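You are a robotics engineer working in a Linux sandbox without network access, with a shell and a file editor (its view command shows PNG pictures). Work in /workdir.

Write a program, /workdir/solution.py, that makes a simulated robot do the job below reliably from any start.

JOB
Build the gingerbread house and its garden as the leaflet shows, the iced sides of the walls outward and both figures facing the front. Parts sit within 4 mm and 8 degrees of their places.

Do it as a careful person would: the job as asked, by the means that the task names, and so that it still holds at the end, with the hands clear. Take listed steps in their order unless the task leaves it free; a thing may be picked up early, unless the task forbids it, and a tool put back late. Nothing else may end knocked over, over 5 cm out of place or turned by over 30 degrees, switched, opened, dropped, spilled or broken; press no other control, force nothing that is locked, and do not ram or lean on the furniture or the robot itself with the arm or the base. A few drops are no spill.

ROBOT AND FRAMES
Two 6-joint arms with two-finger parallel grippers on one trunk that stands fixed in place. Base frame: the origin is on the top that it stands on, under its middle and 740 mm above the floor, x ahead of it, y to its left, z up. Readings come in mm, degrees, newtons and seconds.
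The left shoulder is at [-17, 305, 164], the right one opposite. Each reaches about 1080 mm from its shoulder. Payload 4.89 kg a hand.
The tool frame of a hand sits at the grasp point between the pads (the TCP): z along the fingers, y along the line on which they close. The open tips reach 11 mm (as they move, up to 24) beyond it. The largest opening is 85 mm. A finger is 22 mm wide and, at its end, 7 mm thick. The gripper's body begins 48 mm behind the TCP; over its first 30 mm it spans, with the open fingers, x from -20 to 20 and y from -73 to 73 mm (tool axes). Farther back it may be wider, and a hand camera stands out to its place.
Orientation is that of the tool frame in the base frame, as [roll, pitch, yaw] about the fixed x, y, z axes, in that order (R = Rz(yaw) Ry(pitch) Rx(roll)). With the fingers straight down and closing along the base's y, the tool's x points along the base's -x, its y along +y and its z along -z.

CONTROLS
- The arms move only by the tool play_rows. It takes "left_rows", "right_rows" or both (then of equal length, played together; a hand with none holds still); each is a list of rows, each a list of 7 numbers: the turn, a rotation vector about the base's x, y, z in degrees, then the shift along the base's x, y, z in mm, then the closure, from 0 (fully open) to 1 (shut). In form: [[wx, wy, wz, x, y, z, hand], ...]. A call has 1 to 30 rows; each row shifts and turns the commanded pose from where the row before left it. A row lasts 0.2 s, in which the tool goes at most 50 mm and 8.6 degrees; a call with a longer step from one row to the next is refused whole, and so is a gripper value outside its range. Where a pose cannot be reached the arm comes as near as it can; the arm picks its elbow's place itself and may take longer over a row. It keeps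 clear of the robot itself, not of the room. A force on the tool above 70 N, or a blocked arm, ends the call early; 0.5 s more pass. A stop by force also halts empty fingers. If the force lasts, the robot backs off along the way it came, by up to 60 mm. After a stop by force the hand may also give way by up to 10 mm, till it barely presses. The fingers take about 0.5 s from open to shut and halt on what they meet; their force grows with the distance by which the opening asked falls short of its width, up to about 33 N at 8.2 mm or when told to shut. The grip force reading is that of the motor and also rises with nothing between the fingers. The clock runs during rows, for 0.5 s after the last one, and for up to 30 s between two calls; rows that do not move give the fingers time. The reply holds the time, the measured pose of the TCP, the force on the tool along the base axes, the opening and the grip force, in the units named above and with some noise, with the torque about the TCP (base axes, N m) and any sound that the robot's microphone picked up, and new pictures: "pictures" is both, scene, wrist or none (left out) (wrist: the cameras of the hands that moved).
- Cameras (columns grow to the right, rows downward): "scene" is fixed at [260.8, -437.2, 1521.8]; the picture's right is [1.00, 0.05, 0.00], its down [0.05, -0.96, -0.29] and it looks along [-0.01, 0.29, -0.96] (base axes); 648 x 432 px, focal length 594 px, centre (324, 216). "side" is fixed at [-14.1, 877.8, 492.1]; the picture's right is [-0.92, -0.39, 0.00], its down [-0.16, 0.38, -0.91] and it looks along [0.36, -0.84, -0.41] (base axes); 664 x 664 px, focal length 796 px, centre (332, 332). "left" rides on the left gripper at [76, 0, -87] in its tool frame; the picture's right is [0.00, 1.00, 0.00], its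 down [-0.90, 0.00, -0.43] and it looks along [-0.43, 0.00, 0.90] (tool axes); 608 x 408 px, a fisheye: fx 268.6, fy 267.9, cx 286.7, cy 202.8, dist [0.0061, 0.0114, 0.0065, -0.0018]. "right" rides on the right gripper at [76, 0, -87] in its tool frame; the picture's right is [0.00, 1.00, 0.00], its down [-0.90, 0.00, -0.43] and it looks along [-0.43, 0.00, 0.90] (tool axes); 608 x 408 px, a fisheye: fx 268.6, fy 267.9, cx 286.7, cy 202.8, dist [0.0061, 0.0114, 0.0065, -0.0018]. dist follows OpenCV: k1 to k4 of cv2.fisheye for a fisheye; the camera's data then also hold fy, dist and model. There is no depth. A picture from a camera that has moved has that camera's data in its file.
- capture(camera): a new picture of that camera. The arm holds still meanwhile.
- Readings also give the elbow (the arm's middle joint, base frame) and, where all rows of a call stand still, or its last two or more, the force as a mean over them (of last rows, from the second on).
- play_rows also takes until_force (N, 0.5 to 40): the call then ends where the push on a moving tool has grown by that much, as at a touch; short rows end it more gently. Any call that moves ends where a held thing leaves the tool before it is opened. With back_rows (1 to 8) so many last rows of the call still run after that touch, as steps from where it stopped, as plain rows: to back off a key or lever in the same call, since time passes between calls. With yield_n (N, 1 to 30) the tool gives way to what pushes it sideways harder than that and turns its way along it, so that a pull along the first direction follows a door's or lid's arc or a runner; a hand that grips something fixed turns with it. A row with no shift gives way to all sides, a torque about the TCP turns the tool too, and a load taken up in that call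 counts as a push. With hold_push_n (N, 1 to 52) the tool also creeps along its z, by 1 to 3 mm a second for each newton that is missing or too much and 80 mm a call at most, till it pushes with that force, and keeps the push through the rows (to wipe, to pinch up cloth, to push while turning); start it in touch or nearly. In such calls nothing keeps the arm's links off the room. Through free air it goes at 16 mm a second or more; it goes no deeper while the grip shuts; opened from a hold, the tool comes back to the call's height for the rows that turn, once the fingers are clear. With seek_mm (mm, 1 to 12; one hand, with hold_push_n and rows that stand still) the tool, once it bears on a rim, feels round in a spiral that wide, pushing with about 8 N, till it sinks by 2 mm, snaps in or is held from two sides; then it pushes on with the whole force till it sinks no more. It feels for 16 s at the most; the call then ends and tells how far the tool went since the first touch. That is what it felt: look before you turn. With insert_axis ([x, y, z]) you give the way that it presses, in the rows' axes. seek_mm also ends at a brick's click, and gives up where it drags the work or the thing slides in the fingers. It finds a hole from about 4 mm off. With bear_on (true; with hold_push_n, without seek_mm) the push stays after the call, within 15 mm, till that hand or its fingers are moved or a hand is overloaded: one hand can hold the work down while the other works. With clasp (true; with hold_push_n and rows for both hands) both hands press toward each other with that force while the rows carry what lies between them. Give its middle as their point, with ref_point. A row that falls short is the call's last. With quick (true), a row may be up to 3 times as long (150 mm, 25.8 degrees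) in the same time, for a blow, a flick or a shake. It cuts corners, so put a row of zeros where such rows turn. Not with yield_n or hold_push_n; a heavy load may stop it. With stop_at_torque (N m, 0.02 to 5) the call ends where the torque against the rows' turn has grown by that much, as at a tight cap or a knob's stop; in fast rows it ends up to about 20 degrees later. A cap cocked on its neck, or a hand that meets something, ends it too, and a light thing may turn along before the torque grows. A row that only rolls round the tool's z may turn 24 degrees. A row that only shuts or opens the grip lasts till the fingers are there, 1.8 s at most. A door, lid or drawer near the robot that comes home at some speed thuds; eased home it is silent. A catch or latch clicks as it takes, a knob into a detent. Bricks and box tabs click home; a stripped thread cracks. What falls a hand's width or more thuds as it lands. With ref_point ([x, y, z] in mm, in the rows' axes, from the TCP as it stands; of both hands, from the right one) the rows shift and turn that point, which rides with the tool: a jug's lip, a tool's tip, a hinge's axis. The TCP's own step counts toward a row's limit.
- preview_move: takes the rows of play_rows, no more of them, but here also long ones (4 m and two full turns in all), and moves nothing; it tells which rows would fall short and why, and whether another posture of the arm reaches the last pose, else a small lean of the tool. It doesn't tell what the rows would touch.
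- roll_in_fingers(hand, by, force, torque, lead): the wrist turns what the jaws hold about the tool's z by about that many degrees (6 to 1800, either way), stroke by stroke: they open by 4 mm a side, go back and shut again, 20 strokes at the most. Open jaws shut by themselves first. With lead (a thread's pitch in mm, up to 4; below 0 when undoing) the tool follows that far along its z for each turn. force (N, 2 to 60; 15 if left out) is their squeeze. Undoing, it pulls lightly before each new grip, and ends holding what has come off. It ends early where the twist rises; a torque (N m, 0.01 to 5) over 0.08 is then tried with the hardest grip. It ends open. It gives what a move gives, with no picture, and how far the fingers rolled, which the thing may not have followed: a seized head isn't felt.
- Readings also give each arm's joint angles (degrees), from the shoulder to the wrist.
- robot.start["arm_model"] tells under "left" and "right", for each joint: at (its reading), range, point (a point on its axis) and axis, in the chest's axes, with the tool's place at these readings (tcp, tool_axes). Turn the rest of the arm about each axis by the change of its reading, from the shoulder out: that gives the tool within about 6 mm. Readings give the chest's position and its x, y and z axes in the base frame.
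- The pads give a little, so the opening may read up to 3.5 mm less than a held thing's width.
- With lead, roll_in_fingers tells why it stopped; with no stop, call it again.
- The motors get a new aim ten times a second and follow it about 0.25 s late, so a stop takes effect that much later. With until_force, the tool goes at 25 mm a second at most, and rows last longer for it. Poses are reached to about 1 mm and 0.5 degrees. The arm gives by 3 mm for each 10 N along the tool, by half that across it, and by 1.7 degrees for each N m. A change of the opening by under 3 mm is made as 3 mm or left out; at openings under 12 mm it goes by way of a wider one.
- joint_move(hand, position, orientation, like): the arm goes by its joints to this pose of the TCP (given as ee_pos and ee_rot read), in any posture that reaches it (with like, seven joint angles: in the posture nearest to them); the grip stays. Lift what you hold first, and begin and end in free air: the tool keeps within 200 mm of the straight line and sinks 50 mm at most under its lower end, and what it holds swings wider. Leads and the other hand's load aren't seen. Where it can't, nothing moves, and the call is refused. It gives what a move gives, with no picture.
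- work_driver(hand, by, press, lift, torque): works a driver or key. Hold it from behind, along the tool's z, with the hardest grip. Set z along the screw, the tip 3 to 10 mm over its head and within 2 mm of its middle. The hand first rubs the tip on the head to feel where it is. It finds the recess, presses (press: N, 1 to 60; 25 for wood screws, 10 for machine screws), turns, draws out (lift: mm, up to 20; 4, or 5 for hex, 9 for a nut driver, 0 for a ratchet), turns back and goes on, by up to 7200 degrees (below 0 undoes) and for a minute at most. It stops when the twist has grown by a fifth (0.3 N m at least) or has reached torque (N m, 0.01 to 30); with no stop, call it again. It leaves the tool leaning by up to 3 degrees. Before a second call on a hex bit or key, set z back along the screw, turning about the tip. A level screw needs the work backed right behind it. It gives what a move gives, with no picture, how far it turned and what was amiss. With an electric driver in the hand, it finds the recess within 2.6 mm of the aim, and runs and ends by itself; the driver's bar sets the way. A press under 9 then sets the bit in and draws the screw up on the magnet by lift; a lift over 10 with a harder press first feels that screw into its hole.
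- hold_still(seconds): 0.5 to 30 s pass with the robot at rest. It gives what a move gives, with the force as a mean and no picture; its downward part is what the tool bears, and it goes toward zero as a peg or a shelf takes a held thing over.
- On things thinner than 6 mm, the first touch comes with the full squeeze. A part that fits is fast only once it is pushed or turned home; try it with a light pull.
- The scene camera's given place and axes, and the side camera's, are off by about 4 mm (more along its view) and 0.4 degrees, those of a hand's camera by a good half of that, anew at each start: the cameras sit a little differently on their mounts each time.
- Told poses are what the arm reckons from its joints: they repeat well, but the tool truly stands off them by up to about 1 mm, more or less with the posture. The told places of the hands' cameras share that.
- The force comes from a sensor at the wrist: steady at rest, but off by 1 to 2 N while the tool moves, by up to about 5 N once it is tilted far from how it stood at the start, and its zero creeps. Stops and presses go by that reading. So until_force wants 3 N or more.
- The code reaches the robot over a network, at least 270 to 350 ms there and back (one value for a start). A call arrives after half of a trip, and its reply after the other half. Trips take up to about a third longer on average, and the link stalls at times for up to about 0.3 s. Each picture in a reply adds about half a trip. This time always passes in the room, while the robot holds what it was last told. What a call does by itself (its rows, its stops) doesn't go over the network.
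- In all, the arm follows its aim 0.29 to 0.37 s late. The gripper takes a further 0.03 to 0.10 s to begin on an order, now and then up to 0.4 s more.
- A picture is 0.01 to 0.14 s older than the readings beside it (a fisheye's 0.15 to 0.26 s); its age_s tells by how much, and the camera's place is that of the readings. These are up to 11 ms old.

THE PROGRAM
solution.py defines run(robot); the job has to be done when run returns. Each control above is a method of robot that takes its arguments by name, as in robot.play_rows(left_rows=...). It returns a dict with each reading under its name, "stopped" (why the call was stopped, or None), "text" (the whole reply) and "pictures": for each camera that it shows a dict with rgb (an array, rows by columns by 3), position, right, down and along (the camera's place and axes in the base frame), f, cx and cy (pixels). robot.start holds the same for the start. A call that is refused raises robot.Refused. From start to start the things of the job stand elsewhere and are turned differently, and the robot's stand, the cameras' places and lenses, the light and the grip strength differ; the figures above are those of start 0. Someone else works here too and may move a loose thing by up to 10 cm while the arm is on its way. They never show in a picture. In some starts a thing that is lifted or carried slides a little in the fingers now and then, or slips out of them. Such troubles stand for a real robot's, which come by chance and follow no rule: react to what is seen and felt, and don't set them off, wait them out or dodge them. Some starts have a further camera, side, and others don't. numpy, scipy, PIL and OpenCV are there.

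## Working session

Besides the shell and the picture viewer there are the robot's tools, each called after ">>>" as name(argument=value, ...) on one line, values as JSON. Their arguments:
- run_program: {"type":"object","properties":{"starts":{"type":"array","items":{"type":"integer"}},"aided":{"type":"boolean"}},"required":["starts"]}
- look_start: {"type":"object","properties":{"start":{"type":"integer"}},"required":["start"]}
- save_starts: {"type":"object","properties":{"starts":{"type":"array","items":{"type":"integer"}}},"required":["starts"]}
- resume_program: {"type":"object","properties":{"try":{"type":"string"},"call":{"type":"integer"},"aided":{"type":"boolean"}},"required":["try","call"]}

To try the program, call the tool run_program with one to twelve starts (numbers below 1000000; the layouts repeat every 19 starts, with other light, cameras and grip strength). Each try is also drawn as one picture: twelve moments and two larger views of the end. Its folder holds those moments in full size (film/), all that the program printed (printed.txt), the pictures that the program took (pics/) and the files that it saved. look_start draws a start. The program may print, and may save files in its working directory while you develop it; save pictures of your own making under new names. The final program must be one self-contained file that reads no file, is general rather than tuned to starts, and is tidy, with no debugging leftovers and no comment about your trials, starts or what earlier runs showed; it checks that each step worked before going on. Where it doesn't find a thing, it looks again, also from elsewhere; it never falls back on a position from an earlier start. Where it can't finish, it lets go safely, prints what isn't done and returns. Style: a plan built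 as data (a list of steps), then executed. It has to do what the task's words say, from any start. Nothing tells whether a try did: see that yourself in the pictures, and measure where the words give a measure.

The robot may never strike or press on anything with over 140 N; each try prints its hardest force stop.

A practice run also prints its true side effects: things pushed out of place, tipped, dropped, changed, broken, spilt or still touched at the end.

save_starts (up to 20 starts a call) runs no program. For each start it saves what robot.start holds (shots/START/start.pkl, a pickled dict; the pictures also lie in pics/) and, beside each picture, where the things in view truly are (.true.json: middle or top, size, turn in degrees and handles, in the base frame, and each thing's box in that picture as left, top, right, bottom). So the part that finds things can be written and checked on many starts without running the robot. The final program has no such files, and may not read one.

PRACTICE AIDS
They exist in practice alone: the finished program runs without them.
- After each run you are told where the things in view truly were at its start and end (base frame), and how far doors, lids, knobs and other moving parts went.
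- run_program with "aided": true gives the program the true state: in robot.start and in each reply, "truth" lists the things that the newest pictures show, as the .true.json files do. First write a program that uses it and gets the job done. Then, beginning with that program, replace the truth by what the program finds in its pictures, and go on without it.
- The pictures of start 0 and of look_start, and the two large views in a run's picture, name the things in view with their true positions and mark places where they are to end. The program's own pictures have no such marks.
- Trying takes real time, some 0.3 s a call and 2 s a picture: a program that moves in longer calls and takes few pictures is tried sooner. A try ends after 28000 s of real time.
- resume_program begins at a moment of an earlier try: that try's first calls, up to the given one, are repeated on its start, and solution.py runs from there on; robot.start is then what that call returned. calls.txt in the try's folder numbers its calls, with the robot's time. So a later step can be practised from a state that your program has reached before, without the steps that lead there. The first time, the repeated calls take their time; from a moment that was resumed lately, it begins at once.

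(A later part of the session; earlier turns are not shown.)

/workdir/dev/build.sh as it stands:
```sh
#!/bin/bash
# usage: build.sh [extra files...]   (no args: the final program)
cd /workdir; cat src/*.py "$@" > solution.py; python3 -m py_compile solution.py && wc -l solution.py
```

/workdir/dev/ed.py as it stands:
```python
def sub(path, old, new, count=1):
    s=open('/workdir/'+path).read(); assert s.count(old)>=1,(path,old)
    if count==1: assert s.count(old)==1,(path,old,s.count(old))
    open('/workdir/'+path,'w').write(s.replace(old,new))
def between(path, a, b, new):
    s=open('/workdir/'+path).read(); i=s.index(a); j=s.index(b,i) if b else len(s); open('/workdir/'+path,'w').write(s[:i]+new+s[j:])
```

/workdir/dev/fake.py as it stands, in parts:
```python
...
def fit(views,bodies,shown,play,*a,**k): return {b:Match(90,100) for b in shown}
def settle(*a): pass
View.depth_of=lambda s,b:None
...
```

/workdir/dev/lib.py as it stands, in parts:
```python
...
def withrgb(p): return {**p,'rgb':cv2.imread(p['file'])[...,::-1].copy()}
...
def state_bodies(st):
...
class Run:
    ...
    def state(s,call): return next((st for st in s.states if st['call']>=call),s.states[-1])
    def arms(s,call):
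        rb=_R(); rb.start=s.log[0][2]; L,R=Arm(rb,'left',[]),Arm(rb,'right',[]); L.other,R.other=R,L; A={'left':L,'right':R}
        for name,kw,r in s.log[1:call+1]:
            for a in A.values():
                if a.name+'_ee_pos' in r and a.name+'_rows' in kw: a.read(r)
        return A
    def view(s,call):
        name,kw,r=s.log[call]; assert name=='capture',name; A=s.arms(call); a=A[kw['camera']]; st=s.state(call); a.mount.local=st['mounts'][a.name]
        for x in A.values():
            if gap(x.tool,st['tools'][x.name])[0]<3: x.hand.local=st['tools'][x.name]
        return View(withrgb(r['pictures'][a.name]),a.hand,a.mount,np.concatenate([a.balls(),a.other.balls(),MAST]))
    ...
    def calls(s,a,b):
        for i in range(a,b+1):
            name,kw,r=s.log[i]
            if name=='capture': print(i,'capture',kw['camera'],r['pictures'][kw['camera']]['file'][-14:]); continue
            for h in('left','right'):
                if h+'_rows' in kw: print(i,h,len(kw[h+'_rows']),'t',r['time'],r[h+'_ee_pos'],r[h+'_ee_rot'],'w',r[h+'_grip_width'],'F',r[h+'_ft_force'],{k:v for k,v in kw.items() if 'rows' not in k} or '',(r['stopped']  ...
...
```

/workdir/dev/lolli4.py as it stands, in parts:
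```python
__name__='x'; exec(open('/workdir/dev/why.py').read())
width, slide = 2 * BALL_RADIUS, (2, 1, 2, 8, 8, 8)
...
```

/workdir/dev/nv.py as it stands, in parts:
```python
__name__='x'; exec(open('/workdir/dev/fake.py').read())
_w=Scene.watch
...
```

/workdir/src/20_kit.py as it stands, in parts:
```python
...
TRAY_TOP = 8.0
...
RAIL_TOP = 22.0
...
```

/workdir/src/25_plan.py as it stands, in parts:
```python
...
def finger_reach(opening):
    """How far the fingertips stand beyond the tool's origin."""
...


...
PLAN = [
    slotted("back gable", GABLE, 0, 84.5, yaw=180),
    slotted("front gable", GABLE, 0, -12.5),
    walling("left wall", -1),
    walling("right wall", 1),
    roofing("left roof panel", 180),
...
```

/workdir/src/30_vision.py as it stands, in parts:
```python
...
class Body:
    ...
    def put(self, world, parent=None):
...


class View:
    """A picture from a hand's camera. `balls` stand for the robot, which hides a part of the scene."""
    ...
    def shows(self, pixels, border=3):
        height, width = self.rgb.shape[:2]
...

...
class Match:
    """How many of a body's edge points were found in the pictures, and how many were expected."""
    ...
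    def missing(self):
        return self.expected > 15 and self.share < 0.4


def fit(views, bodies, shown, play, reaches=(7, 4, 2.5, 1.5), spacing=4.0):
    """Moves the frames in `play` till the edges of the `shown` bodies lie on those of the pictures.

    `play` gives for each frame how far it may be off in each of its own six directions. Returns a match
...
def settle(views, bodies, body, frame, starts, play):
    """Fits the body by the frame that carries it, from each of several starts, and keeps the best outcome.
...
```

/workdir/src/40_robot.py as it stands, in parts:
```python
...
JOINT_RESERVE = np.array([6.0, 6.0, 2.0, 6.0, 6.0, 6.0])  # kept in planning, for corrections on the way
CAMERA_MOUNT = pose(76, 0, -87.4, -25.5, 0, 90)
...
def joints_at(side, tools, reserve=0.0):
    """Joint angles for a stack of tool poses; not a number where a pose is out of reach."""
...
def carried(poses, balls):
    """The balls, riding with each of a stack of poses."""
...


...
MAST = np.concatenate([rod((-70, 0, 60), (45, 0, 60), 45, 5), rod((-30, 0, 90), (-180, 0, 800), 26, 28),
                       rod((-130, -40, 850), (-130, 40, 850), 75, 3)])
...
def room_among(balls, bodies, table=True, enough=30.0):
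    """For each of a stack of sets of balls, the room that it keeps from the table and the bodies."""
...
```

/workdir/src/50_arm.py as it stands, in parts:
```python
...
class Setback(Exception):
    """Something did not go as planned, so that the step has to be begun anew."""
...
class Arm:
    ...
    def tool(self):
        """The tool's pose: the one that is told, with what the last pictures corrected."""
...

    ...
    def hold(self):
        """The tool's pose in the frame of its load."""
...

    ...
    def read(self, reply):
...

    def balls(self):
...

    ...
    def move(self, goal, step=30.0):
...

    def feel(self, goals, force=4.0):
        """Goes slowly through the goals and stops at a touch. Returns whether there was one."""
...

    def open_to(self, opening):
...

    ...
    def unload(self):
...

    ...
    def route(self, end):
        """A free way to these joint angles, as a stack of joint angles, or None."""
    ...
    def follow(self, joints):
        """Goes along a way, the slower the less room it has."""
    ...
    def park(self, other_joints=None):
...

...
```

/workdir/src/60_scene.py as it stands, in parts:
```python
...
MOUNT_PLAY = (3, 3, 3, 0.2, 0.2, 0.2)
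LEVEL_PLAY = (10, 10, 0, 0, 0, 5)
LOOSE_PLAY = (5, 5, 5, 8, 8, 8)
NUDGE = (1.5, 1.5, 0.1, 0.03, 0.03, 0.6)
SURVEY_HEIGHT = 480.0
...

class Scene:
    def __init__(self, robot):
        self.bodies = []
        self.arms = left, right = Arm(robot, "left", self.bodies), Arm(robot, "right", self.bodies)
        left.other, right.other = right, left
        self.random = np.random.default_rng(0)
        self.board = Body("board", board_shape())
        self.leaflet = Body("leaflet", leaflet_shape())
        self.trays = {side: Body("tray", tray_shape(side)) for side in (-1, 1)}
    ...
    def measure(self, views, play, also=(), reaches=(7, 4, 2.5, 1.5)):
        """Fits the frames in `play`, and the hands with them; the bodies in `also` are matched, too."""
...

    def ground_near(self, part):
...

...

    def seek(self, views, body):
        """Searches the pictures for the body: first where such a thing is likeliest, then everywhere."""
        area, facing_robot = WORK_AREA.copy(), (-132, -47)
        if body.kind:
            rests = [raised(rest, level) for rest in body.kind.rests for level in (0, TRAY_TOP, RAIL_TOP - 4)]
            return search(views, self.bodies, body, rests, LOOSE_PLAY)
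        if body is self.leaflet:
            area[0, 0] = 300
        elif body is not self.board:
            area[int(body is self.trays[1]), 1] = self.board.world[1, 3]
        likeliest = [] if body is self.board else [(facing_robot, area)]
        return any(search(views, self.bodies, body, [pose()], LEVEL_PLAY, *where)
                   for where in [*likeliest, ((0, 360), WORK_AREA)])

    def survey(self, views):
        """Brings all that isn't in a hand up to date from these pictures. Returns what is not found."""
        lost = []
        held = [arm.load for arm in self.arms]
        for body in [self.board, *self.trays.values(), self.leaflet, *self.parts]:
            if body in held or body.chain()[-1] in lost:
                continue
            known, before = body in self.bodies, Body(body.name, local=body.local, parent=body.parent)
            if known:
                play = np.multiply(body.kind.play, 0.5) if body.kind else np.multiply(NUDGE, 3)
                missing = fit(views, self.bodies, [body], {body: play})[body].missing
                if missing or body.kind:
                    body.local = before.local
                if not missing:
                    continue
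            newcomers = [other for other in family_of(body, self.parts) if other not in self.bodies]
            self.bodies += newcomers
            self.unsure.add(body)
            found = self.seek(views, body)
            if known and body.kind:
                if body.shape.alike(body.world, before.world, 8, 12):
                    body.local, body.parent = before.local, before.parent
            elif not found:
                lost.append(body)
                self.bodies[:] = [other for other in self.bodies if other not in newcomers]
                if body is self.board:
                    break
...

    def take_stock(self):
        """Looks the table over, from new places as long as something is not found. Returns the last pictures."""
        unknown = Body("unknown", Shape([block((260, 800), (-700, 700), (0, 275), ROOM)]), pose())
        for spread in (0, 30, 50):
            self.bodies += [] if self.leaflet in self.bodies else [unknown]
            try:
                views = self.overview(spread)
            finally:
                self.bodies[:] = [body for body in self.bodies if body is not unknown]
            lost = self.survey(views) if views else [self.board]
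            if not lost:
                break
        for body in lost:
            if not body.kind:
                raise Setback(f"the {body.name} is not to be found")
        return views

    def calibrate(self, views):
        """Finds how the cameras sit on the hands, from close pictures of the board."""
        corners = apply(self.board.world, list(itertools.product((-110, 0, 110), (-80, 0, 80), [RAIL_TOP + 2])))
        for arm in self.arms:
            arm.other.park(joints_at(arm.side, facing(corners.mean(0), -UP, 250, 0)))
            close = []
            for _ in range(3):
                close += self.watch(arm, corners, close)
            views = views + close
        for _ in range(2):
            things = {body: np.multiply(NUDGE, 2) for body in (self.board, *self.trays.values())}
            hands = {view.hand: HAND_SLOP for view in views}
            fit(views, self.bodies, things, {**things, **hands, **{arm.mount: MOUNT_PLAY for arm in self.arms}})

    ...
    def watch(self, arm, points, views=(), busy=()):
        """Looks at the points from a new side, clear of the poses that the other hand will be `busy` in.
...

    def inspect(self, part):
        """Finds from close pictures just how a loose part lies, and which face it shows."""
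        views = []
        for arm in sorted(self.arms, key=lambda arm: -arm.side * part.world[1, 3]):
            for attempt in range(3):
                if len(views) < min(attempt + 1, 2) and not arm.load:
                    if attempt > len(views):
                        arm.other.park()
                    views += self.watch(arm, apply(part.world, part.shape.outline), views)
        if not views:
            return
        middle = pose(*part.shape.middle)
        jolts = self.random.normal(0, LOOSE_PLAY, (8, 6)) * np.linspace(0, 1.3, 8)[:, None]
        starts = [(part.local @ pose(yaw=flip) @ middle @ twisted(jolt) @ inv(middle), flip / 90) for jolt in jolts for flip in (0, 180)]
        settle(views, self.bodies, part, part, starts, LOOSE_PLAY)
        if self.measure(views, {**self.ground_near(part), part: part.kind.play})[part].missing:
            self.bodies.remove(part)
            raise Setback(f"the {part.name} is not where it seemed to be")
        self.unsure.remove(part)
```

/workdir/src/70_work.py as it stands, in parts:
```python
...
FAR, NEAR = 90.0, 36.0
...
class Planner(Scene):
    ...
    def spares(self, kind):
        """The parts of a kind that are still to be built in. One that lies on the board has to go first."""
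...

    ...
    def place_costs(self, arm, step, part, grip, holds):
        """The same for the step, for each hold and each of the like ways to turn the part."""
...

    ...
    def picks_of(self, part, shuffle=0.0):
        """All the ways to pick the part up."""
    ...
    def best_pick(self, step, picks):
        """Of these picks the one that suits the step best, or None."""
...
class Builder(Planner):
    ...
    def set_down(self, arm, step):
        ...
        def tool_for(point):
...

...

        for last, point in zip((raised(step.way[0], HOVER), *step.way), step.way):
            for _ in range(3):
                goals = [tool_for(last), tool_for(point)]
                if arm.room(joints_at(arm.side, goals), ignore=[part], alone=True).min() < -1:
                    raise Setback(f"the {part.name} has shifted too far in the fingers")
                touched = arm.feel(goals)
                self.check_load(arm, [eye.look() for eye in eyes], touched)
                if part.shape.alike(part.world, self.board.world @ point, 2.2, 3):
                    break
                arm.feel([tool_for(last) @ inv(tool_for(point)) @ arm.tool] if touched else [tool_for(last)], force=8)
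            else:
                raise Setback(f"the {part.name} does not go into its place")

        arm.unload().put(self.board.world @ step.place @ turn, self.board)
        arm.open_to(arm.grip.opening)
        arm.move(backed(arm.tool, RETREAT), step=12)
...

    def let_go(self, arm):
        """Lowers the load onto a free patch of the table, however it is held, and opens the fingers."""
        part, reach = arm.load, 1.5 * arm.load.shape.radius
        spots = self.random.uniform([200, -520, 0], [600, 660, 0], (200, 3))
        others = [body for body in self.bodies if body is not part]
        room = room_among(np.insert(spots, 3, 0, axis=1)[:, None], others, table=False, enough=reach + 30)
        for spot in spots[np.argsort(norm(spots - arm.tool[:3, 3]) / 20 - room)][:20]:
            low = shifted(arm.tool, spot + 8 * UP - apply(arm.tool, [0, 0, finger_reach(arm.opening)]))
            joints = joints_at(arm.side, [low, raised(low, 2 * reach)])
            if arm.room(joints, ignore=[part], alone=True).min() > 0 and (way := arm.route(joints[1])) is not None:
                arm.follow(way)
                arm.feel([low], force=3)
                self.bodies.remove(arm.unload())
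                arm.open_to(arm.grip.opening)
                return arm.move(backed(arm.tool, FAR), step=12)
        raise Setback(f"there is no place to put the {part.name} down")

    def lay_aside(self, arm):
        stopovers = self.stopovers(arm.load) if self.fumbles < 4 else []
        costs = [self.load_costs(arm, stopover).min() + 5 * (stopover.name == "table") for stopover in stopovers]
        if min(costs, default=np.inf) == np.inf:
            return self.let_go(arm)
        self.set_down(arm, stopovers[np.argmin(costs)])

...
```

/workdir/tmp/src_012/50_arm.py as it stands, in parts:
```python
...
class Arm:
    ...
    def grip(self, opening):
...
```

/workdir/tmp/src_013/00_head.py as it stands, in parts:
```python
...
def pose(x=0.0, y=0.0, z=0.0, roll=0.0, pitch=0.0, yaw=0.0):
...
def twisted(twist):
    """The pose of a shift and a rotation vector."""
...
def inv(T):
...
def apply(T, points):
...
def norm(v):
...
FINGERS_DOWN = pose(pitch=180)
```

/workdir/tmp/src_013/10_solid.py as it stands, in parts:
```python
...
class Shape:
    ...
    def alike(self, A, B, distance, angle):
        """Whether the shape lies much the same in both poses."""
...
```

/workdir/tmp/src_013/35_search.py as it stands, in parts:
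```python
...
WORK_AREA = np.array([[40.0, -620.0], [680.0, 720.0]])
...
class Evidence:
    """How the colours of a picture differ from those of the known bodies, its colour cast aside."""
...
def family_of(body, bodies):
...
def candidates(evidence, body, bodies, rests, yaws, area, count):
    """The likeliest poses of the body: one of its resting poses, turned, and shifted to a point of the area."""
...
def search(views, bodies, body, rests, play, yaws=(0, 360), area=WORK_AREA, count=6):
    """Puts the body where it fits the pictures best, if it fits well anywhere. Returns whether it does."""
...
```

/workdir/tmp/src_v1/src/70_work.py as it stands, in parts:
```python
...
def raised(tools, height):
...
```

View /workdir/tmp/a.png

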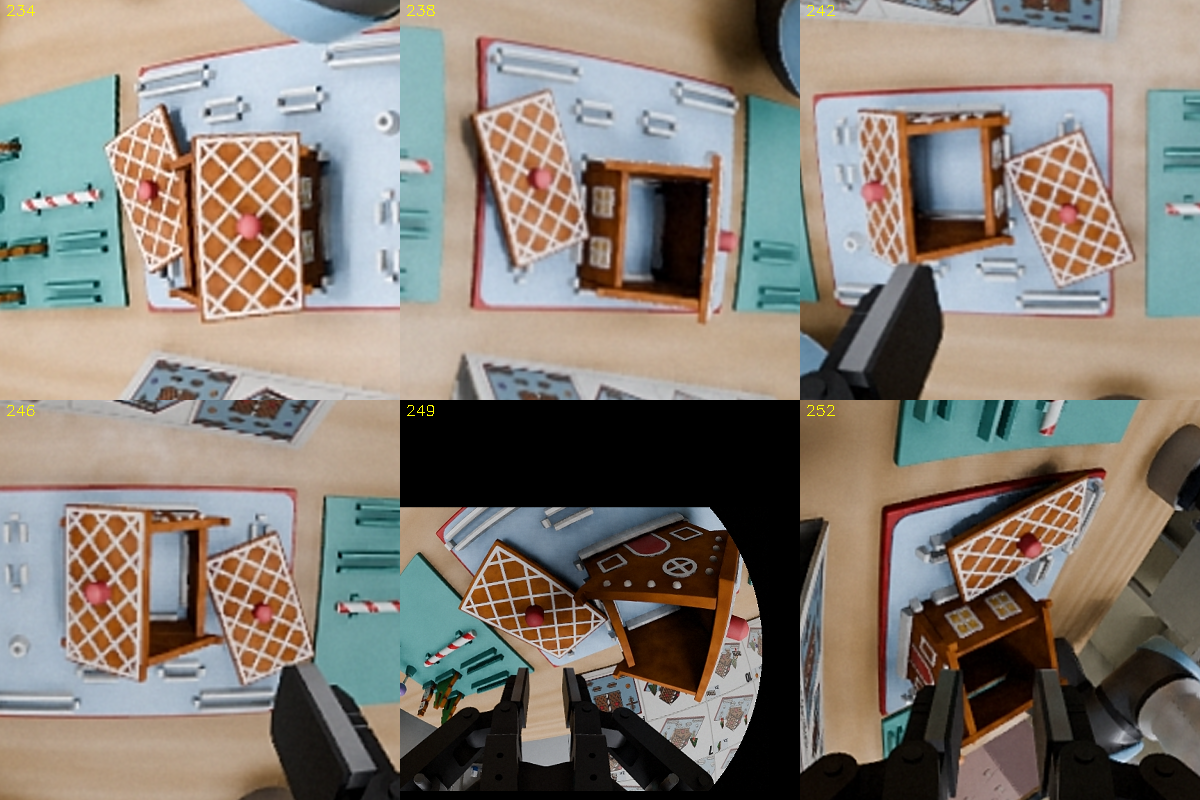

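```bash
cd /workdir; export OMP_NUM_THREADS=1; python - <<'EOF'
exec(open('/workdir/dev/ed.py').read())
between('src/60_scene.py','    def seek(self, views, body):','    def take_stock(self):','''    def seek(self, views, body):
        """Searches the pictures for the body: first where such a thing is likeliest, then everywhere."""
        area, facing_robot = WORK_AREA.copy(), (-132, -47)
        if body.kind:
            return search(views, self.bodies, body, resting_poses(body.kind), LOOSE_PLAY)
        if body is self.leaflet:
            area[0, 0] = 300
        elif body is not self.board:
            area[int(body is self.trays[1]), 1] = self.board.world[1, 3]
        likeliest = [] if body is self.board else [(facing_robot, area)]
        return any(search(views, self.bodies, body, [pose()], LEVEL_PLAY, *where)
                   for where in [*likeliest, ((0, 360), WORK_AREA)])

    def is_gone(self, views, part):
        """Whether the part is missing from its place in these pictures, and in closer ones too."""
        def missing(pictures):
            local = part.local
            match = fit(pictures, self.bodies, [part], {part: np.multiply(part.kind.play, 0.5)})[part]
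            part.local = local
            return match.missing

        return missing(views) and missing(self.close_views(part) or views)

    def survey(self, views):
        """Brings all that isn't in a hand up to date from these pictures. Returns what is not found."""
        lost = []
        for body in (self.board, *self.trays.values(), self.leaflet):
            if body in self.bodies and not fit(views, self.bodies, [body], {body: np.multiply(NUDGE, 3)})[body].missing:
                continue
            newcomers = [] if body in self.bodies else family_of(body, self.parts)
            self.bodies += newcomers
            if not self.seek(views, body):
                lost.append(body)
                self.bodies[:] = [other for other in self.bodies if other not in newcomers]
                if body is self.board:
                    break
            elif body is self.board:
                mounts = {arm.mount: MOUNT_PLAY for arm in self.arms if arm.mount.local is CAMERA_MOUNT}
                fit(views, self.bodies, [body], {body: np.multiply(NUDGE, 2), **mounts})
        held = [arm.load for arm in self.arms]
        for part in sorted(self.parts, key=lambda part: part in self.bodies) if not lost else ():
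            if part in self.bodies:
                if part in held or not self.is_gone(views, part):
                    continue
                self.bodies.remove(part)
            if self.seek(views, part):
                self.bodies.append(part)
                self.unsure.add(part)
            else:
                lost.append(part)
        return lost

''')
between('src/60_scene.py','    def inspect(self, part):',None,'''    def close_views(self, part):
        """Up to two pictures of the part, from different sides."""
        views = []
        for arm in sorted(self.arms, key=lambda arm: -arm.side * part.world[1, 3]):
            for attempt in range(3):
                if len(views) < min(attempt + 1, 2) and not arm.load:
                    if attempt > len(views):
                        arm.other.park()
                    views += self.watch(arm, apply(part.world, part.shape.outline), views)
        return views

    def inspect(self, part):
        """Finds from close pictures just how a loose part lies, and which face it shows."""
        views, world, parent = self.close_views(part), part.world, part.parent
        if not views:
            return
        middle = pose(*part.shape.middle)
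        jolts = self.random.normal(0, LOOSE_PLAY, (8, 6)) * np.linspace(0, 1.3, 8)[:, None]
        starts = [(world @ pose(yaw=flip) @ middle @ twisted(jolt) @ inv(middle), flip / 90) for jolt in jolts for flip in (0, 180)]
        evidence = [Evidence(view, [body for body in self.bodies if body is not part]) for view in views]
        area = world[:2, 3] + [[-50], [50]]
        starts += [(T, 4) for T in candidates(evidence, part, self.bodies, resting_poses(part.kind), (0, 360), area, 8)]
        settle(views, self.bodies, part, part, starts, LOOSE_PLAY)
        part.put(part.world, parent if part.shape.alike(part.world, world, 8, 12) else None)
        if self.measure(views, {**self.ground_near(part), part: part.kind.play})[part].missing:
            self.bodies.remove(part)
            raise Setback(f"the {part.name} is not where it seemed to be")
        self.unsure.remove(part)


''')
sub('src/60_scene.py','''class Scene:''','''def resting_poses(kind):
    return [raised(rest, level) for rest in kind.rests for level in (0, TRAY_TOP, RAIL_TOP - 4)]


class Scene:''')
between('src/70_work.py','    def let_go(self, arm):','    def lay_aside(self, arm):','''    def let_go(self, arm):
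        """Lowers the load onto a free patch of the table, however it is held, and opens the fingers."""
        part, reach = arm.load, 1.5 * arm.load.shape.radius
        spots = self.random.uniform([200, -520, 0], [600, 660, 360], (300, 3))
        lows = np.array([pose(x, y, finger_reach(arm.opening) + 6, yaw=yaw) @ FINGERS_DOWN for x, y, yaw in spots])
        others = [body for body in self.bodies if body is not part]
        room = room_among(carried(lows, np.zeros((1, 4))), others, table=False, enough=reach + 40)
        for low in lows[np.argsort(norm(lows[:, :3, 3] - arm.tool[:3, 3]) / 20 - room)][:40]:
            joints = joints_at(arm.side, [low, raised(low, 2 * reach), raised(low, 2 * reach + FAR)], JOINT_RESERVE)
            if arm.room(joints, ignore=[part], alone=True).min() > 0 and (way := arm.route(joints[1])) is not None:
                arm.follow(way)
                arm.feel([low], force=3)
                self.bodies.remove(arm.unload())
                arm.open_to(arm.grip.opening)
                return arm.move(raised(arm.tool, FAR), step=12)
        raise Setback(f"there is no place to put the {part.name} down")

''')
sub('src/70_work.py','''            for _ in range(3):
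                goals = [tool_for(last), tool_for(point)]''','''            for tolerance in ((2.2, 3), (2.6, 4.5), (3, 6)):
                goals = [tool_for(last), tool_for(point)]''')
sub('src/70_work.py','self.board.world @ point, 2.2, 3):','self.board.world @ point, *tolerance):')
EOF
grep -n "placed\|SETBACK\|survey\|stopped\|chose\|inspected\|pick\|STEP" runs/013_start4/log.txt | cut -c1-200 | grep -A14 "STEP candy stick 0"; grep -h "inspected candy" runs/013_*/log.txt | cut -c1-160
```

```text
292:[455 p134 t1233] STEP candy stick 0
294:[459 p136 t1245]   inspected candy stick [256.7 -98.8  14.2   0.    0.1 -90. ] -> [256.7 -98.   13.4  18.5   0.1 -90. ] cpu 2
295:[459 p136 t1245]   chose rack [300.8 363.6   8.4  -0.1   0.2  92.1] cost 4.9 cpu 1
296:[459 p136 t1245]   pick left forked tree half [ 300.7 -154.8    8.1    0.     0.1  -90. ] grip 0 tilt 0 tool in part [ -0.    0.   61.9 180.    0.  180. ]
306:[479 p138 t1293] SETBACK the fingers did not get hold of the forked tree half
308:[496 p142 t1338] survey lost [] cpu 4
316:[496 p142 t1338] STEP candy stick 1
317:[496 p142 t1338]   chose rack [300.9 364.1   8.5  -0.1   0.2  92.2] cost 5.0 cpu 1
318:[496 p142 t1338]   pick left forked tree half [ 300.8 -155.7    8.1   -0.2   -0.6  -89.9] grip 0 tilt 1 tool in part [  0.   -0.   61.9 180.    0.   -0. ]
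332:[521 p152 t1404]   placed rack off by [-0.3 -1.  -0.4 -0.5 -0.6  0.4]
333:[521 p152 t1404] STEP candy stick 2
334:[521 p152 t1404]   chose rack [300.6 -71.4   8.2  -0.   -0.1  90. ] cost 3.0 cpu 2
335:[521 p152 t1404]   pick right fence [ 196.6 -201.4    8.     0.     0.1  -90. ] grip 0 tilt 0 tool in part [  0.   -0.   40.9 180.    0.   -0. ]
345:[541 p154 t1449] SETBACK the fingers did not get hold of the fence
347:[558 p158 t1494] survey lost [] cpu 4
[225 p88 t615]   inspected candy stick [256.8 -98.8  14.1  -0.2   0.9  90.2] -> [257.2 -98.2  13.8  -0.5  -0.1  90.1] cpu 1
[223 p88 t601]   inspected candy stick [ 311.7 -152.3   13.5   -0.2   -0.3  -90.2] -> [ 311.8 -151.5   13.8    0.5    0.1  -90.3] cpu 1
[805 p202 t2073]   inspected candy stick [ 295.1 -138.9   12.8    0.4   -0.6   89.6] -> [ 294.1 -138.1   12.9    5.7    0.2   89.7] cpu 1
[222 p88 t576]   inspected candy stick [ 307.  -149.    14.1   -0.3   -0.1  -90. ] -> [ 307.  -148.6   13.4   -0.2    0.   -90. ] cpu 1
[224 p88 t604]   inspected candy stick [ 257.1 -148.9   13.9    0.3   -0.1  -90.1] -> [ 257.2 -148.6   13.1    0.6    0.1  -90.1] cpu 1
[459 p136 t1245]   inspected candy stick [256.7 -98.8  14.2   0.    0.1 -90. ] -> [256.7 -98.   13.4  18.5   0.1 -90. ] cpu 2
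[225 p90 t592]   inspected candy stick [ 307.4 -148.9   12.4   -0.2   -0.2  -90. ] -> [ 307.1 -148.3   13.3    4.4   -0.2  -89.9] cpu 1
[228 p88 t591]   inspected candy stick [ 256.9 -199.1   11.8    0.4    0.1  -90. ] -> [ 257.1 -198.4   13.4    2.2    0.   -90.1] cpu 1
[221 p88 t589]   inspected candy stick [ 321.  -149.    13.8   -0.4   -0.7  -88.6] -> [ 320.1 -150.1   13.5    1.5   -0.   -88.7] cpu 1
[222 p88 t581]   inspected candy stick [ 253.  -102.3   12.6    0.2    0.4   93.3] -> [ 254.  -102.2   13.6    0.5    0.1   93.2] cpu 1
[248 p96 t666]   inspected candy stick [256.9 -98.8  14.2  -0.2   0.6  90.3] -> [257.1 -98.1  13.1   4.2   0.3  90.2] cpu 1
```

```bash
cd /workdir; export OMP_NUM_THREADS=1; python - <<'EOF'
exec(open('/workdir/dev/ed.py').read())
between('src/60_scene.py','    def is_gone(self, views, part):','    def survey(self, views):','''    def is_gone(self, views, part):
        """Whether the part is missing from its place in these pictures, and in closer ones too."""
        local = part.local
        gone = fit(views, self.bodies, [part], {part: np.multiply(part.kind.play, 0.5)})[part].missing
        part.local = local
        if gone and (close := self.close_views(part)):
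            gone = self.measure(close, {**self.ground_near(part), part: part.kind.play})[part].missing
            part.local = local
        return gone

''')
sub('src/60_scene.py','''        middle = pose(*part.shape.middle)
        jolts = self.random.normal(0, LOOSE_PLAY, (8, 6))''','''        middle, play = pose(*part.shape.middle), loose_play(part.kind)
        jolts = self.random.normal(0, play, (8, 6))''')
sub('src/60_scene.py','settle(views, self.bodies, part, part, starts, LOOSE_PLAY)','settle(views, self.bodies, part, part, starts, play)')
sub('src/60_scene.py','resting_poses(body.kind), LOOSE_PLAY)','resting_poses(body.kind), loose_play(body.kind))')
sub('src/60_scene.py','''class Scene:''','''def loose_play(kind):
    """How far a part may be off a resting pose where it has fallen. A round part has no spin to speak of."""
    return np.sign(kind.play) * (5, 5, 5, 8, 8, 8)


class Scene:''')
sub('src/60_scene.py','LOOSE_PLAY = (5, 5, 5, 8, 8, 8)\n','')
EOF
cat > dev/rs.py <<'EOF'
# replay of surveys: which known parts seem missing
exec(open('/workdir/dev/lib.py').read())
import re
for name in sys.argv[1:]:
    R=Run(name); calls=[int(m) for m in re.findall(r'\[(\d+) p\d+ t\d+\] survey lost',open(R.dir+'/log.txt').read())]
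    out=[]
    for c in dict.fromkeys([calls[0],*calls[1:3],calls[-1]]):
        caps=[i for i in range(max(c-22,1),c+1) if R.log[i][0]=='capture'][-4:]
        st=R.state(c); V=[]
        for i in caps:
            nm,kw,r=R.log[i]; A=R.arms(i); a=A[kw['camera']]; a.mount.local=st['mounts'][a.name]
            if abs(a.opening-85)<2: V.append(View(withrgb(r['pictures'][a.name]),a.hand,a.mount,np.concatenate([a.balls(),a.other.balls(),MAST])))
        B=state_bodies(st); res=[]
        for b in B:
            if b.kind and b.par!='hand':
                l=b.local; m=fit(V,B,[b],{b:np.multiply(b.kind.play,0.5)})[b]; b.local=l
                if m.share<0.47 and m.expected>15: res.append(f'{b.name[:7]}{"*" if b.par=="board" else ""} {m.share:.2f}/{m.expected:.0f}')
        out.append(f'[{c},{len(V)}] '+', '.join(res))
    print(name,*out,flush=True)
EOF
(python dev/rs.py 013_start{1,2,4,5,6,7} > tmp/o1.txt 2>&1 &  python dev/rs.py 013_start{8,9,10,13,14,15} > tmp/o2.txt 2>&1; wait); cat tmp/o1.txt tmp/o2.txt
```

```text
013_start1 [18,4]  [392,3] wall* 0.41/38 [447,3] wall* 0.36/38 [842,4] wall* 0.44/30, wall* 0.34/39
013_start2 [18,4]  [466,3] wall* 0.44/29 [497,3]  [681,4] 
013_start4 [18,4]  [68,4]  [108,4]  [794,4] 
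013_start5 [18,4]  [510,4]  [585,4] 
013_start6 [18,4]  [544,4] wall* 0.44/44, wall* 0.30/25 [568,4] wall* 0.28/25 [648,4] wall* 0.30/24
013_start7 [18,4]  [430,3] wall* 0.40/33 [444,3] wall* 0.30/31 [661,3] wall* 0.31/30
013_start8 [18,4]  [416,1]  [440,1]  [863,4] candy s* 0.41/47
013_start9 [18,4]  [183,4]  [403,3] wall* 0.24/35 [780,4] wall* 0.38/35
013_start10 [18,4]  [622,4] wall* 0.46/35, wall* 0.37/29
013_start13 [18,4]  [103,4]  [178,4]  [1964,4] wall* 0.34/36
013_start14 [18,4]  [247,4]  [268,4]  [739,4] 
013_start15 [18,4]  [491,4] wall* 0.46/33 [572,4] wall* 0.46/33
```

```bash
cd /workdir; export OMP_NUM_THREADS=1; python - <<'EOF'
exec(open('/workdir/dev/ed.py').read())
between('src/60_scene.py','    def is_gone(self, views, part):','    def survey(self, views):','''    def is_gone(self, views, part):
        """Whether the part is plainly missing from its place in these pictures, and in closer ones too."""
        local = part.local
        match = fit(views, self.bodies, [part], {part: np.multiply(part.kind.play, 0.5)})[part]
        part.local = local
        if not match.absent:
            return False
        if close := self.close_views(part):
            match = self.measure(close, {**self.ground_near(part), part: part.kind.play})[part]
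            part.local = local
        return match.absent

''')
sub('src/30_vision.py','''        return self.expected > 15 and self.share < 0.4
''','''        return self.expected > 15 and self.share < 0.4

    @property
    def absent(self):
        return self.found < 0.4 * self.expected - 7
''')
sub('dev/fake.py','def settle(*a): pass','def settle(*a): return Match(90,100)\ndef candidates(*a): return []\nEvidence=lambda *a:None')
EOF
cat > dev/ri.py <<'EOF'
# replay of inspections: ri.py RUN
exec(open('/workdir/dev/lib.py').read())
import re
for name in sys.argv[1:]:
    R=Run(name); txt=open(R.dir+'/log.txt').read()
    for c,nm,a,b in re.findall(r'\[(\d+) p\d+ t\d+\]   inspected ([a-z ]+) \[(.*?)\] -> \[(.*?)\]',txt):
        if 'lolli' not in nm and 'stick' not in nm and name[-2:]!='t9': continue
        c=int(c); a=np.array(a.split(),float); b=np.array(b.split(),float)
        caps=[i for i in range(c-8,c+1) if R.log[i][0]=='capture'][-2:]
        S=Scene.__new__(Scene); S.random=np.random.default_rng(0); S.bodies=state_bodies(R.state(c)); S.board=next(x for x in S.bodies if x.name=='board'); S.trays=dict(zip((-1,1),[x for x in S.bodies if x.name=='tray'])); S.arms=[]
        part=min((x for x in S.bodies if x.name==nm),key=lambda x:norm(x.world[:3,3]-b[:3])); part.local=pose(*a); S.unsure={part}
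        V=[R.view(i) for i in caps]; S.close_views=lambda p:V; t=time.process_time()
        try: S.inspect(part); r='ok'
        except Setback as e: r=str(e)
        z=lambda T:(T[:3,2] if 'stick' not in nm else T[:3,0]).round(2)
        print(name,nm,a[:3],z(pose(*a)),'old',b[:3],z(pose(*b)),'new',part.world[:3,3].round(1),z(part.world),r,f'{time.process_time()-t:.0f}s',flush=True)
EOF
(python dev/ri.py 013_start{1,2,4,5,6,7} > tmp/o1.txt 2>&1 &  python dev/ri.py 013_start{8,9,10,13,15} > tmp/o2.txt 2>&1; wait); cat tmp/o1.txt tmp/o2.txt | cut -c10-
```

```text
1 candy stick [256.8 -98.8  14.1] [-0.    1.   -0.02] old [257.2 -98.2  13.8] [-0.  1.  0.] new [257.2 -98.2  13.5] [-0.  1.  0.] ok 2s
1 orange lollipop [164.8 525.5  19.2] [ 0.46 -0.87  0.15] old [164.8 525.3  18.2] [ 0.45 -0.89  0.01] new [164.8 525.1  18.1] [ 0.45 -0.89  0.01] ok 2s
1 purple lollipop [ 228.3 -238.7   19.7] [-0.81  0.59  0.04] old [ 226.9 -238.4   18.4] [-0.82  0.57 -0.07] new [ 226.9 -238.3   18.3] [-0.82  0.57 -0.07] ok 2s
2 candy stick [ 257.1 -148.9   13.9] [-0. -1.  0.] old [ 257.2 -148.6   13.1] [-0. -1. -0.] new [ 257.1 -148.5   13.1] [-0. -1. -0.] ok 2s
2 orange lollipop [256.2 455.   54.2] [-0.03  0.01  1.  ] old [253.8 455.5  55.1] [-0.09  0.04  1.  ] new [253.7 455.2  54.9] [-0.09  0.04  0.99] ok 2s
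2 purple lollipop [ 132.1 -307.8   11.2] [-0.77  0.6   0.21] old [ 132.5 -308.1   11.3] [-0.78  0.59  0.23] new [ 132.4 -308.    11.3] [-0.78  0.59  0.23] ok 2s
4 candy stick [256.7 -98.8  14.2] [ 0. -1. -0.] old [256.7 -98.   13.4] [ 0. -1. -0.] new [256.7 -98.1  13.3] [-0. -1. -0.] ok 2s
5 candy stick [ 307.4 -148.9   12.4] [ 0. -1.  0.] old [ 307.1 -148.3   13.3] [ 0. -1.  0.] new [ 307.  -148.3   13.3] [ 0. -1.  0.] ok 2s
5 orange lollipop [330.7 507.4  12.3] [-0.14  0.98  0.16] old [330.6 508.2  10.5] [-0.14  0.99  0.  ] new [330.6 508.2  10.5] [-0.14  0.99  0.01] ok 2s
5 purple lollipop [ 272.6 -271.7   18.9] [-0.4   0.91  0.05] old [ 271.8 -270.9   18.8] [-0.4   0.91 -0.05] new [ 271.8 -271.1   18.8] [-0.4   0.91 -0.05] ok 2s
6 candy stick [ 256.9 -199.1   11.8] [ 0. -1. -0.] old [ 257.1 -198.4   13.4] [-0. -1. -0.] new [ 257.  -198.3   13.4] [-0. -1.  0.] ok 2s
6 orange lollipop [247.  406.4  54.8] [-0.03  0.02  1.  ] old [244.8 407.   55.2] [-0.1   0.03  0.99] new [245.  407.   55.2] [-0.1   0.03  0.99] ok 2s
6 purple lollipop [ 282.5 -391.5    9.3] [-0.03 -0.98  0.2 ] old [ 282.3 -391.7   11. ] [-0.02 -0.98  0.2 ] new [ 282.2 -392.    10.8] [-0.02 -0.98  0.2 ] ok 2s
7 candy stick [ 321.  -149.    13.8] [ 0.02 -1.    0.01] old [ 320.1 -150.1   13.5] [ 0.02 -1.    0.  ] new [ 320.1 -150.1   13.4] [ 0.02 -1.    0.  ] ok 2s
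7 orange lollipop [203.  468.   14.6] [ 0.09 -0.99  0.11] old [205.2 467.1  18.5] [ 0.06 -1.   -0.06] new [205.2 467.   18.7] [ 0.06 -1.   -0.06] ok 2s
7 orange lollipop [448.6 649.6   9.2] [0.57 0.82 0.13] old [451.4 652.3   7.4] [ 0.56  0.83 -0.01] new [451.4 652.3   7.5] [ 0.56  0.83 -0.01] ok 2s
7 orange lollipop [273.4 208.   56.8] [-0.01  0.01  1.  ] old [273.2 206.9  57.5] [0.11 0.05 0.99] new [273.7 207.6  57.6] [0.14 0.08 0.99] ok 2s
7 orange lollipop [155.  239.1  11.3] [-0.73  0.68  0.06] old [155.3 239.7   9. ] [-0.73  0.68  0.  ] new [155.2 239.7   8.4] [-0.72  0.69 -0.02] ok 2s
8 candy stick [ 253.  -102.3   12.6] [-0.06  1.   -0.01] old [ 254.  -102.2   13.6] [-0.06  1.   -0.  ] new [ 254.  -102.1   13.5] [-0.05  1.   -0.  ] ok 2s
8 orange lollipop [260.2 540.7  20. ] [-0.33  0.93  0.16] old [259.1 542.   18.3] [-0.32  0.94 -0.06] new [259.3 542.1  18.2] [-0.32  0.94 -0.06] ok 2s
8 purple lollipop [ 222.5 -211.2   17.2] [-0.4   0.9   0.15] old [ 224.4 -209.8   20. ] [-0.43  0.9  -0.04] new [ 224.  -209.8   19.6] [-0.43  0.9  -0.05] ok 2s
8 purple lollipop [ 320.  -324.7   12.3] [-0.94 -0.25  0.21] old [ 320.3 -325.6   12.1] [-0.93 -0.29  0.2 ] new [ 320.2 -325.5   11.8] [-0.93 -0.29  0.2 ] ok 2s
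8 purple lollipop [ 321.1 -325.3   12.2] [-0.93 -0.3   0.2 ] old [ 320.5 -325.5   12.2] [-0.94 -0.29  0.2 ] new [ 320.4 -325.4   11.8] [-0.94 -0.29  0.2 ] ok 2s
8 purple lollipop [ 322.1 -326.2   10.9] [-0.92 -0.33  0.22] old [ 321.  -326.7   12.1] [-0.94 -0.28  0.21] new [ 320.8 -326.7   11.9] [-0.94 -0.28  0.21] ok 2s
8 purple lollipop [ 321.2 -326.5   11.9] [-0.94 -0.28  0.21] old [ 321.1 -326.3   12.3] [-0.94 -0.27  0.21] new [ 321.  -325.9   11.7] [-0.94 -0.27  0.2 ] ok 2s
8 purple lollipop [ 321.9 -327.5   12.1] [-0.94 -0.28  0.21] old [ 321.1 -326.5   12.1] [-0.94 -0.27  0.2 ] new [ 321.1 -326.4   11.8] [-0.94 -0.27  0.2 ] ok 2s
8 purple lollipop [ 322.1 -326.8   12. ] [-0.94 -0.29  0.2 ] old [ 321.1 -326.5   12.3] [-0.94 -0.27  0.2 ] new [ 321.1 -326.4   11.9] [-0.94 -0.27  0.2 ] ok 2s
8 purple lollipop [ 321.9 -326.4   11.6] [-0.94 -0.27  0.21] old [ 321.  -326.4   12.3] [-0.94 -0.27  0.21] new [ 320.8 -326.3   12. ] [-0.94 -0.27  0.2 ] ok 2s
8 purple lollipop [ 321.2 -328.    12.1] [-0.92 -0.31  0.23] old [ 321.4 -328.5   11.9] [-0.94 -0.29  0.2 ] new [ 321.4 -328.4   12. ] [-0.94 -0.29  0.21] ok 2s
8 purple lollipop [ 322.6 -330.3   11.7] [-0.93 -0.31  0.21] old [ 321.8 -328.8   11.9] [-0.95 -0.26  0.2 ] new [ 321.5 -328.7   11.4] [-0.95 -0.26  0.19] ok 2s
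8 purple lollipop [ 322.  -328.2   11.9] [-0.95 -0.26  0.2 ] old [ 322.  -329.    11.8] [-0.94 -0.27  0.2 ] new [ 321.8 -328.8   11.3] [-0.94 -0.27  0.2 ] ok 2s
9 roof panel [193.2 -89.9   7.9] [-0.02 -0.    1.  ] old [193.  -89.1   8.3] [0. 0. 1.] new [193.  -89.1   8.2] [0. 0. 1.] ok 9s
9 roof panel [225.8 392.9   6.6] [-0.01 -0.    1.  ] old [226.7 393.    8.5] [-0.  0.  1.] new [226.6 393.1   8.3] [0. 0. 1.] ok 8s
9 candy stick [256.9 -98.8  14.2] [-0.01  1.   -0.01] old [257.1 -98.1  13.1] [-0.    1.   -0.01] new [257.  -98.1  13. ] [-0.  1. -0.] ok 2s
9 orange lollipop [232.4 570.3  10.8] [0.04 0.99 0.16] old [234.9 569.8   9.9] [0.03 1.   0.  ] new [234.6 569.8   9.7] [0.03 1.   0.  ] ok 2s
9 purple lollipop [ 159.3 -222.4   19.9] [0.96 0.26 0.04] old [ 158.7 -221.6   19.6] [ 0.96  0.26 -0.06] new [ 158.5 -221.6   19.4] [ 0.96  0.27 -0.05] ok 2s
9 purple lollipop [ 115.5 -195.    10.6] [0.35 0.93 0.11] old [ 115.8 -193.3   10.3] [0.32 0.95 0.01] new [ 115.9 -193.3   10.2] [0.32 0.95 0.01] ok 2s
10 candy stick [ 311.7 -152.3   13.5] [-0.   -1.    0.01] old [ 311.8 -151.5   13.8] [-0.01 -1.   -0.  ] new [ 311.7 -151.3   13.7] [-0. -1. -0.] ok 2s
10 orange lollipop [180.9 464.6  15.2] [-0.54 -0.78  0.32] old [178.5 467.   10. ] [-0.69 -0.72 -0.02] new [178.6 467.    9.8] [-0.69 -0.72 -0.02] ok 2s
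10 purple lollipop [ 326.1 -259.4   19.9] [0.19 0.97 0.13] old [ 326.2 -258.6   18.6] [ 0.21  0.98 -0.04] new [ 326.3 -258.5   18.3] [ 0.21  0.98 -0.05] ok 2s
13 candy stick [ 295.1 -138.9   12.8] [0.01 1.   0.01] old [ 294.1 -138.1   12.9] [ 0.01  1.   -0.  ] new [ 293.9 -138.    12.8] [ 0.  1. -0.] ok 2s
13 orange lollipop [270.5 475.8  17.7] [0.81 0.55 0.21] old [269.1 475.9  19. ] [0.82 0.49 0.3 ] new [269.1 475.7  18.7] [-0.81 -0.59 -0.05] ok 2s
15 candy stick [ 307.  -149.    14.1] [ 0. -1.  0.] old [ 307.  -148.6   13.4] [ 0. -1.  0.] new [ 307.1 -148.5   13.4] [ 0. -1. -0.] ok 2s
15 orange lollipop [214.5 510.6  10.9] [0.93 0.31 0.22] old [214.1 509.4  11.4] [0.93 0.3  0.23] new [214.2 509.4  11.2] [0.93 0.3  0.22] ok 2s
15 purple lollipop [ 214.5 -237.5   18.8] [-0.1   0.99  0.03] old [ 215.1 -236.5   18.7] [-0.11  0.99 -0.05] new [ 215.1 -236.4   18.8] [-0.11  0.99 -0.05] ok 2s
```

```bash
cd /workdir; export OMP_NUM_THREADS=1; (python dev/fake.py 0 1 2 3 4 5 6 7 8 9 > tmp/o1.txt 2>&1 &  python dev/fake.py 10 11 12 13 14 15 16 17 18 > tmp/o2.txt 2>&1; wait); cat tmp/o1.txt tmp/o2.txt | sed -E 's/(gabl|wall|fork|poin|ging|snow|fenc|cand):[LR][0-9]>[0-9] //g' | cut -c1-330
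```

```text
The house and its garden are built.
0 sim 897s cpu 36 roof:R0>40 roof:R0>40 poin:L0>0[694,296] ging:L12>12[730,237] snow:R12>12 oran/1:L50>35[705,206] purp/1:R60>38 fenc:R24>24 fenc:R12>12
orange lollipop: the left arm cannot make way
The house and its garden are built.
1 sim 1034s cpu 59 roof:L0>40 roof/2:L36>10[535,272] ging:L12>12 snow:R12>12 oran/2:R37 (NOVIEW) (NOVIEW)>52[2193,586] purp/1:L30>57 fenc/2:L36>36* fenc:L0>0[1212,515]
The house and its garden are built.
2 sim 930s cpu 49 roof:L0>40 roof/1:L24>18[564,263] ging:L12>12 snow:R12>12 oran:L10>11 purp/1:R40>52 fenc:L60>60[1096,337]
The house and its garden are built.
3 sim 920s cpu 38 roof:L0>40 roof/1:L24>16[558,261] ging:L12>12 snow:R12>12 oran/1:L30>56 purp/1:R20>64 fenc:R0>0[703,202] fenc:L36>36
The house and its garden are built.
4 sim 924s cpu 68 roof:R0>40 roof/1:L12>30[561,260] poin:L0>0[738,272] ging:L12>12 snow:R12>12 (NOVIEW) oran/1:R40>50 (NOVIEW) purp/1:R40>41[1025,309] fenc/2:L36>36* fenc:L12>12
The house and its garden are built.
5 sim 942s cpu 74 roof:L0>40 roof:R0>40 ging:L12>12 snow:R12>12 oran/1:L40>43 purp/1:R40>42* purp/1:R40>40 fenc:R0>0
The house and its garden are built.
6 sim 888s cpu 68 roof:R0>40 roof:R0>40[556,260] ging:L12>12 snow:R12>12 oran:L10>12 purp/1:L20 (NOVIEW) (NOVIEW)>62 fenc/2:R12>12
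orange lollipop: the left arm cannot make way
The house and its garden are built.
7 sim 950s cpu 48 roof:R0>40 roof:R0>40 ging:L12>12 snow:R12>12 oran/2:R24 (NOVIEW) (NOVIEW)>62[2354,694] purp/2:R12>74 fenc:R0>0[914,200]
The house and its garden are built.
8 sim 900s cpu 33 roof:L0>40 roof/2:L36>10[459,263] fork:L0>0[813,312] poin:L0>0[698,295] ging:L12>12 snow:R12>12 oran/1:L50>35 purp/2:R15>66 fenc/2:L36>36
The house and its garden are built.
9 sim 963s cpu 39 roof:L0>40 roof/2:L36>10[536,270] ging:L12>12 snow:R12>12 oran/1:L50>32 purp/1:R30>61 fenc/2:L36>36* fenc:L0>0[1361,451]
The house and its garden are built.
10 sim 944s cpu 66 roof:R0>40 roof:R0>40 ging:L12>12 snow:R12>12 oran/1:L30>34* oran/1:L40>40 purp/2:R48>48 fenc:R0>0
The house and its garden are built.
11 sim 904s cpu 55 roof:R0>40 roof:R0>40 ging:L12>12 snow:R12>12 oran:L10>12 purp/1:L20>67 fenc:R24>24
The house and its garden are built.
12 sim 907s cpu 36 roof:L0>40 roof:R0>40 ging:L12>12 snow:R12>12 oran/1:L20>73 purp/1:R40>44 fenc:L12>12 fenc:R0>0
The house and its garden are built.
13 sim 952s cpu 60 roof:L0>40 roof:R0>40 ging:L12>12 snow:R12>12 oran/1:L30>37* oran/1:L40>40 purp/1:R60>33 fenc:R12>12[895,211]
The house and its garden are built.
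14 sim 898s cpu 61 roof:L0>40 roof/1:L24>16 ging:L12>12 snow:R12>12 oran:L10>12 purp:R0>1 fenc/2:L24>24[838,191]
The house and its garden are built.
15 sim 950s cpu 42 roof:R0>40 roof:R0>40 ging:L12>12 snow:R12>12 oran/1:L60>23 purp/1:R30>55 fenc/2:L24>24[855,295]
The house and its garden are built.
16 sim 919s cpu 56 roof:R0>40 roof:R0>40 ging:L12>12 snow:R12>12 oran:L0>0 purp/1:L30>53 fenc:R0>0[1067,392]
The house and its garden are built.
17 sim 903s cpu 56 roof:L0>40 roof/1:L24>16[560,261] ging:L12>12 snow:R12>12 oran/1:L60>24 purp:R0>3 fenc:L24>24 fenc:R0>0
The house and its garden are built.
18 sim 912s cpu 41 roof:R0>40 roof:R0>40 ging:L12>12 snow:R12>12 oran/1:L50>36 purp/1:L20>67 fenc:R12>12
```

```bash
cd /workdir; export OMP_NUM_THREADS=1; cat > dev/costs.py <<'EOF'
__name__='x'; exec(open('/workdir/dev/why.py').read())
for n in map(int,sys.argv[1:]):
    out=[]
    for k in (4,5,13,14,15,16):
        B=world(n,k); st=PLAN[k]
        p=B.best_pick(st,sum((B.picks_of(x) for x in B.spares(st.kind)),[]))
        if p: pc=B.place_costs(p.arm,st,p.part,p.grip,p.hold[None]).min(); out.append(f'{st.name.split()[0][:3]}.{st.name.split()[1][:2]} {p.arm.name[0]}{p.part.kind.grips.index(p.grip)} {p.cost:.1f}/{pc:.1f}')
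        else: out.append('none')
    print(n,*out,sep=' | ',flush=True)
EOF
(python dev/costs.py 0 1 2 3 4 5 6 7 8 9 > tmp/o1.txt 2>&1 &  python dev/costs.py 10 11 12 13 14 15 16 17 18 > tmp/o2.txt 2>&1; wait); cat tmp/o1.txt tmp/o2.txt
```

```text
0 | lef.ro r0 5.0/2.2 | rig.ro r0 4.9/2.1 | ora.lo l1 7.2/1.7 | pur.lo r1 10.1/2.0 | lef.fe r0 4.2/1.4 | rig.fe r0 6.3/1.5
1 | lef.ro l0 4.8/1.7 | rig.ro r0 4.6/2.1 | ora.lo r2 14.3/3.7 | pur.lo l1 7.9/2.7 | lef.fe r0 4.8/1.6 | rig.fe r0 3.5/1.3
2 | lef.ro l0 4.9/1.8 | rig.ro r0 4.5/2.0 | ora.lo l0 3.0/0.9 | pur.lo r1 9.0/2.4 | lef.fe l0 4.8/0.9 | rig.fe r0 3.7/1.2
3 | lef.ro l0 4.9/1.8 | rig.ro r0 4.8/2.1 | ora.lo l1 6.1/2.4 | pur.lo r1 7.3/3.2 | lef.fe r0 5.0/1.6 | rig.fe r0 3.7/1.3
4 | lef.ro r0 4.6/2.1 | rig.ro l1 5.3/1.4 | ora.lo r1 9.8/2.7 | pur.lo r1 7.8/2.2 | lef.fe r0 4.9/1.6 | rig.fe r0 4.5/1.5
5 | lef.ro l0 5.0/1.8 | rig.ro r0 4.6/2.1 | ora.lo l1 6.7/1.8 | none | lef.fe r0 4.9/1.5 | rig.fe r0 3.7/1.1
6 | lef.ro r0 4.8/2.1 | rig.ro r0 4.3/2.0 | ora.lo l0 3.1/0.9 | pur.lo l1 8.2/3.1 | lef.fe l0 5.0/1.0 | rig.fe r0 4.1/1.3
7 | lef.ro r0 5.0/2.2 | rig.ro r0 4.6/2.1 | ora.lo r2 12.2/4.1 | pur.lo r2 13.7/3.9 | lef.fe r0 4.8/1.5 | rig.fe r0 3.5/1.2
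8 | lef.ro l0 4.7/1.6 | rig.ro l0 4.9/1.7 | ora.lo l1 7.4/1.5 | pur.lo r2 12.0/3.6 | lef.fe r0 3.8/1.2 | rig.fe l2 7.9/2.1
9 | lef.ro l0 4.8/1.7 | rig.ro r0 4.6/2.1 | ora.lo l1 6.4/1.3 | pur.lo r1 7.7/3.0 | lef.fe r0 4.9/1.6 | rig.fe r0 3.6/1.3
10 | lef.ro r0 4.9/2.2 | rig.ro r0 4.5/2.1 | none | pur.lo r2 11.0/2.2 | lef.fe r0 4.7/1.5 | rig.fe r0 3.5/1.2
11 | lef.ro r0 4.9/2.1 | rig.ro r0 4.4/2.0 | ora.lo l0 3.2/1.0 | pur.lo l1 9.4/3.5 | lef.fe r0 4.7/1.5 | rig.fe r0 4.2/1.4
12 | lef.ro l0 5.0/1.8 | rig.ro r0 4.6/2.1 | ora.lo l1 9.3/3.5 | pur.lo r1 7.3/2.1 | lef.fe l0 4.3/1.1 | rig.fe r0 3.5/1.2
13 | lef.ro l0 5.0/1.8 | rig.ro r0 4.6/2.1 | none | pur.lo r1 9.1/1.6 | lef.fe l0 4.8/0.9 | rig.fe r0 3.7/1.2
14 | lef.ro l0 4.8/1.7 | rig.ro r0 4.7/2.1 | ora.lo l0 3.0/0.8 | pur.lo r0 3.4/1.2 | lef.fe r0 4.8/1.6 | rig.fe r0 3.6/1.3
15 | lef.ro r0 5.0/2.2 | rig.ro r0 4.6/2.1 | ora.lo l1 6.9/1.1 | pur.lo r1 7.5/2.6 | lef.fe l0 4.9/0.9 | rig.fe r0 3.7/1.1
16 | lef.ro r0 5.0/2.2 | rig.ro r0 4.5/2.1 | ora.lo l0 3.0/0.9 | pur.lo l1 7.2/2.5 | lef.fe l0 4.9/0.9 | rig.fe r0 3.6/1.1
17 | lef.ro l0 4.9/1.8 | rig.ro r0 4.7/2.1 | ora.lo l1 6.8/1.1 | pur.lo r0 3.5/1.2 | lef.fe l0 3.9/1.1 | rig.fe r0 3.6/1.3
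18 | lef.ro r0 5.0/2.2 | rig.ro r0 4.6/2.1 | ora.lo l1 6.9/1.5 | pur.lo l1 8.8/3.4 | lef.fe l0 4.9/0.9 | rig.fe r0 3.7/1.1
```

```bash
cd /workdir; dev/build.sh dev/rec.py; cp -r src tmp/src_014; python -m py_compile solution.py && wc -l solution.py
```

```text
2042 solution.py
2042 solution.py
```

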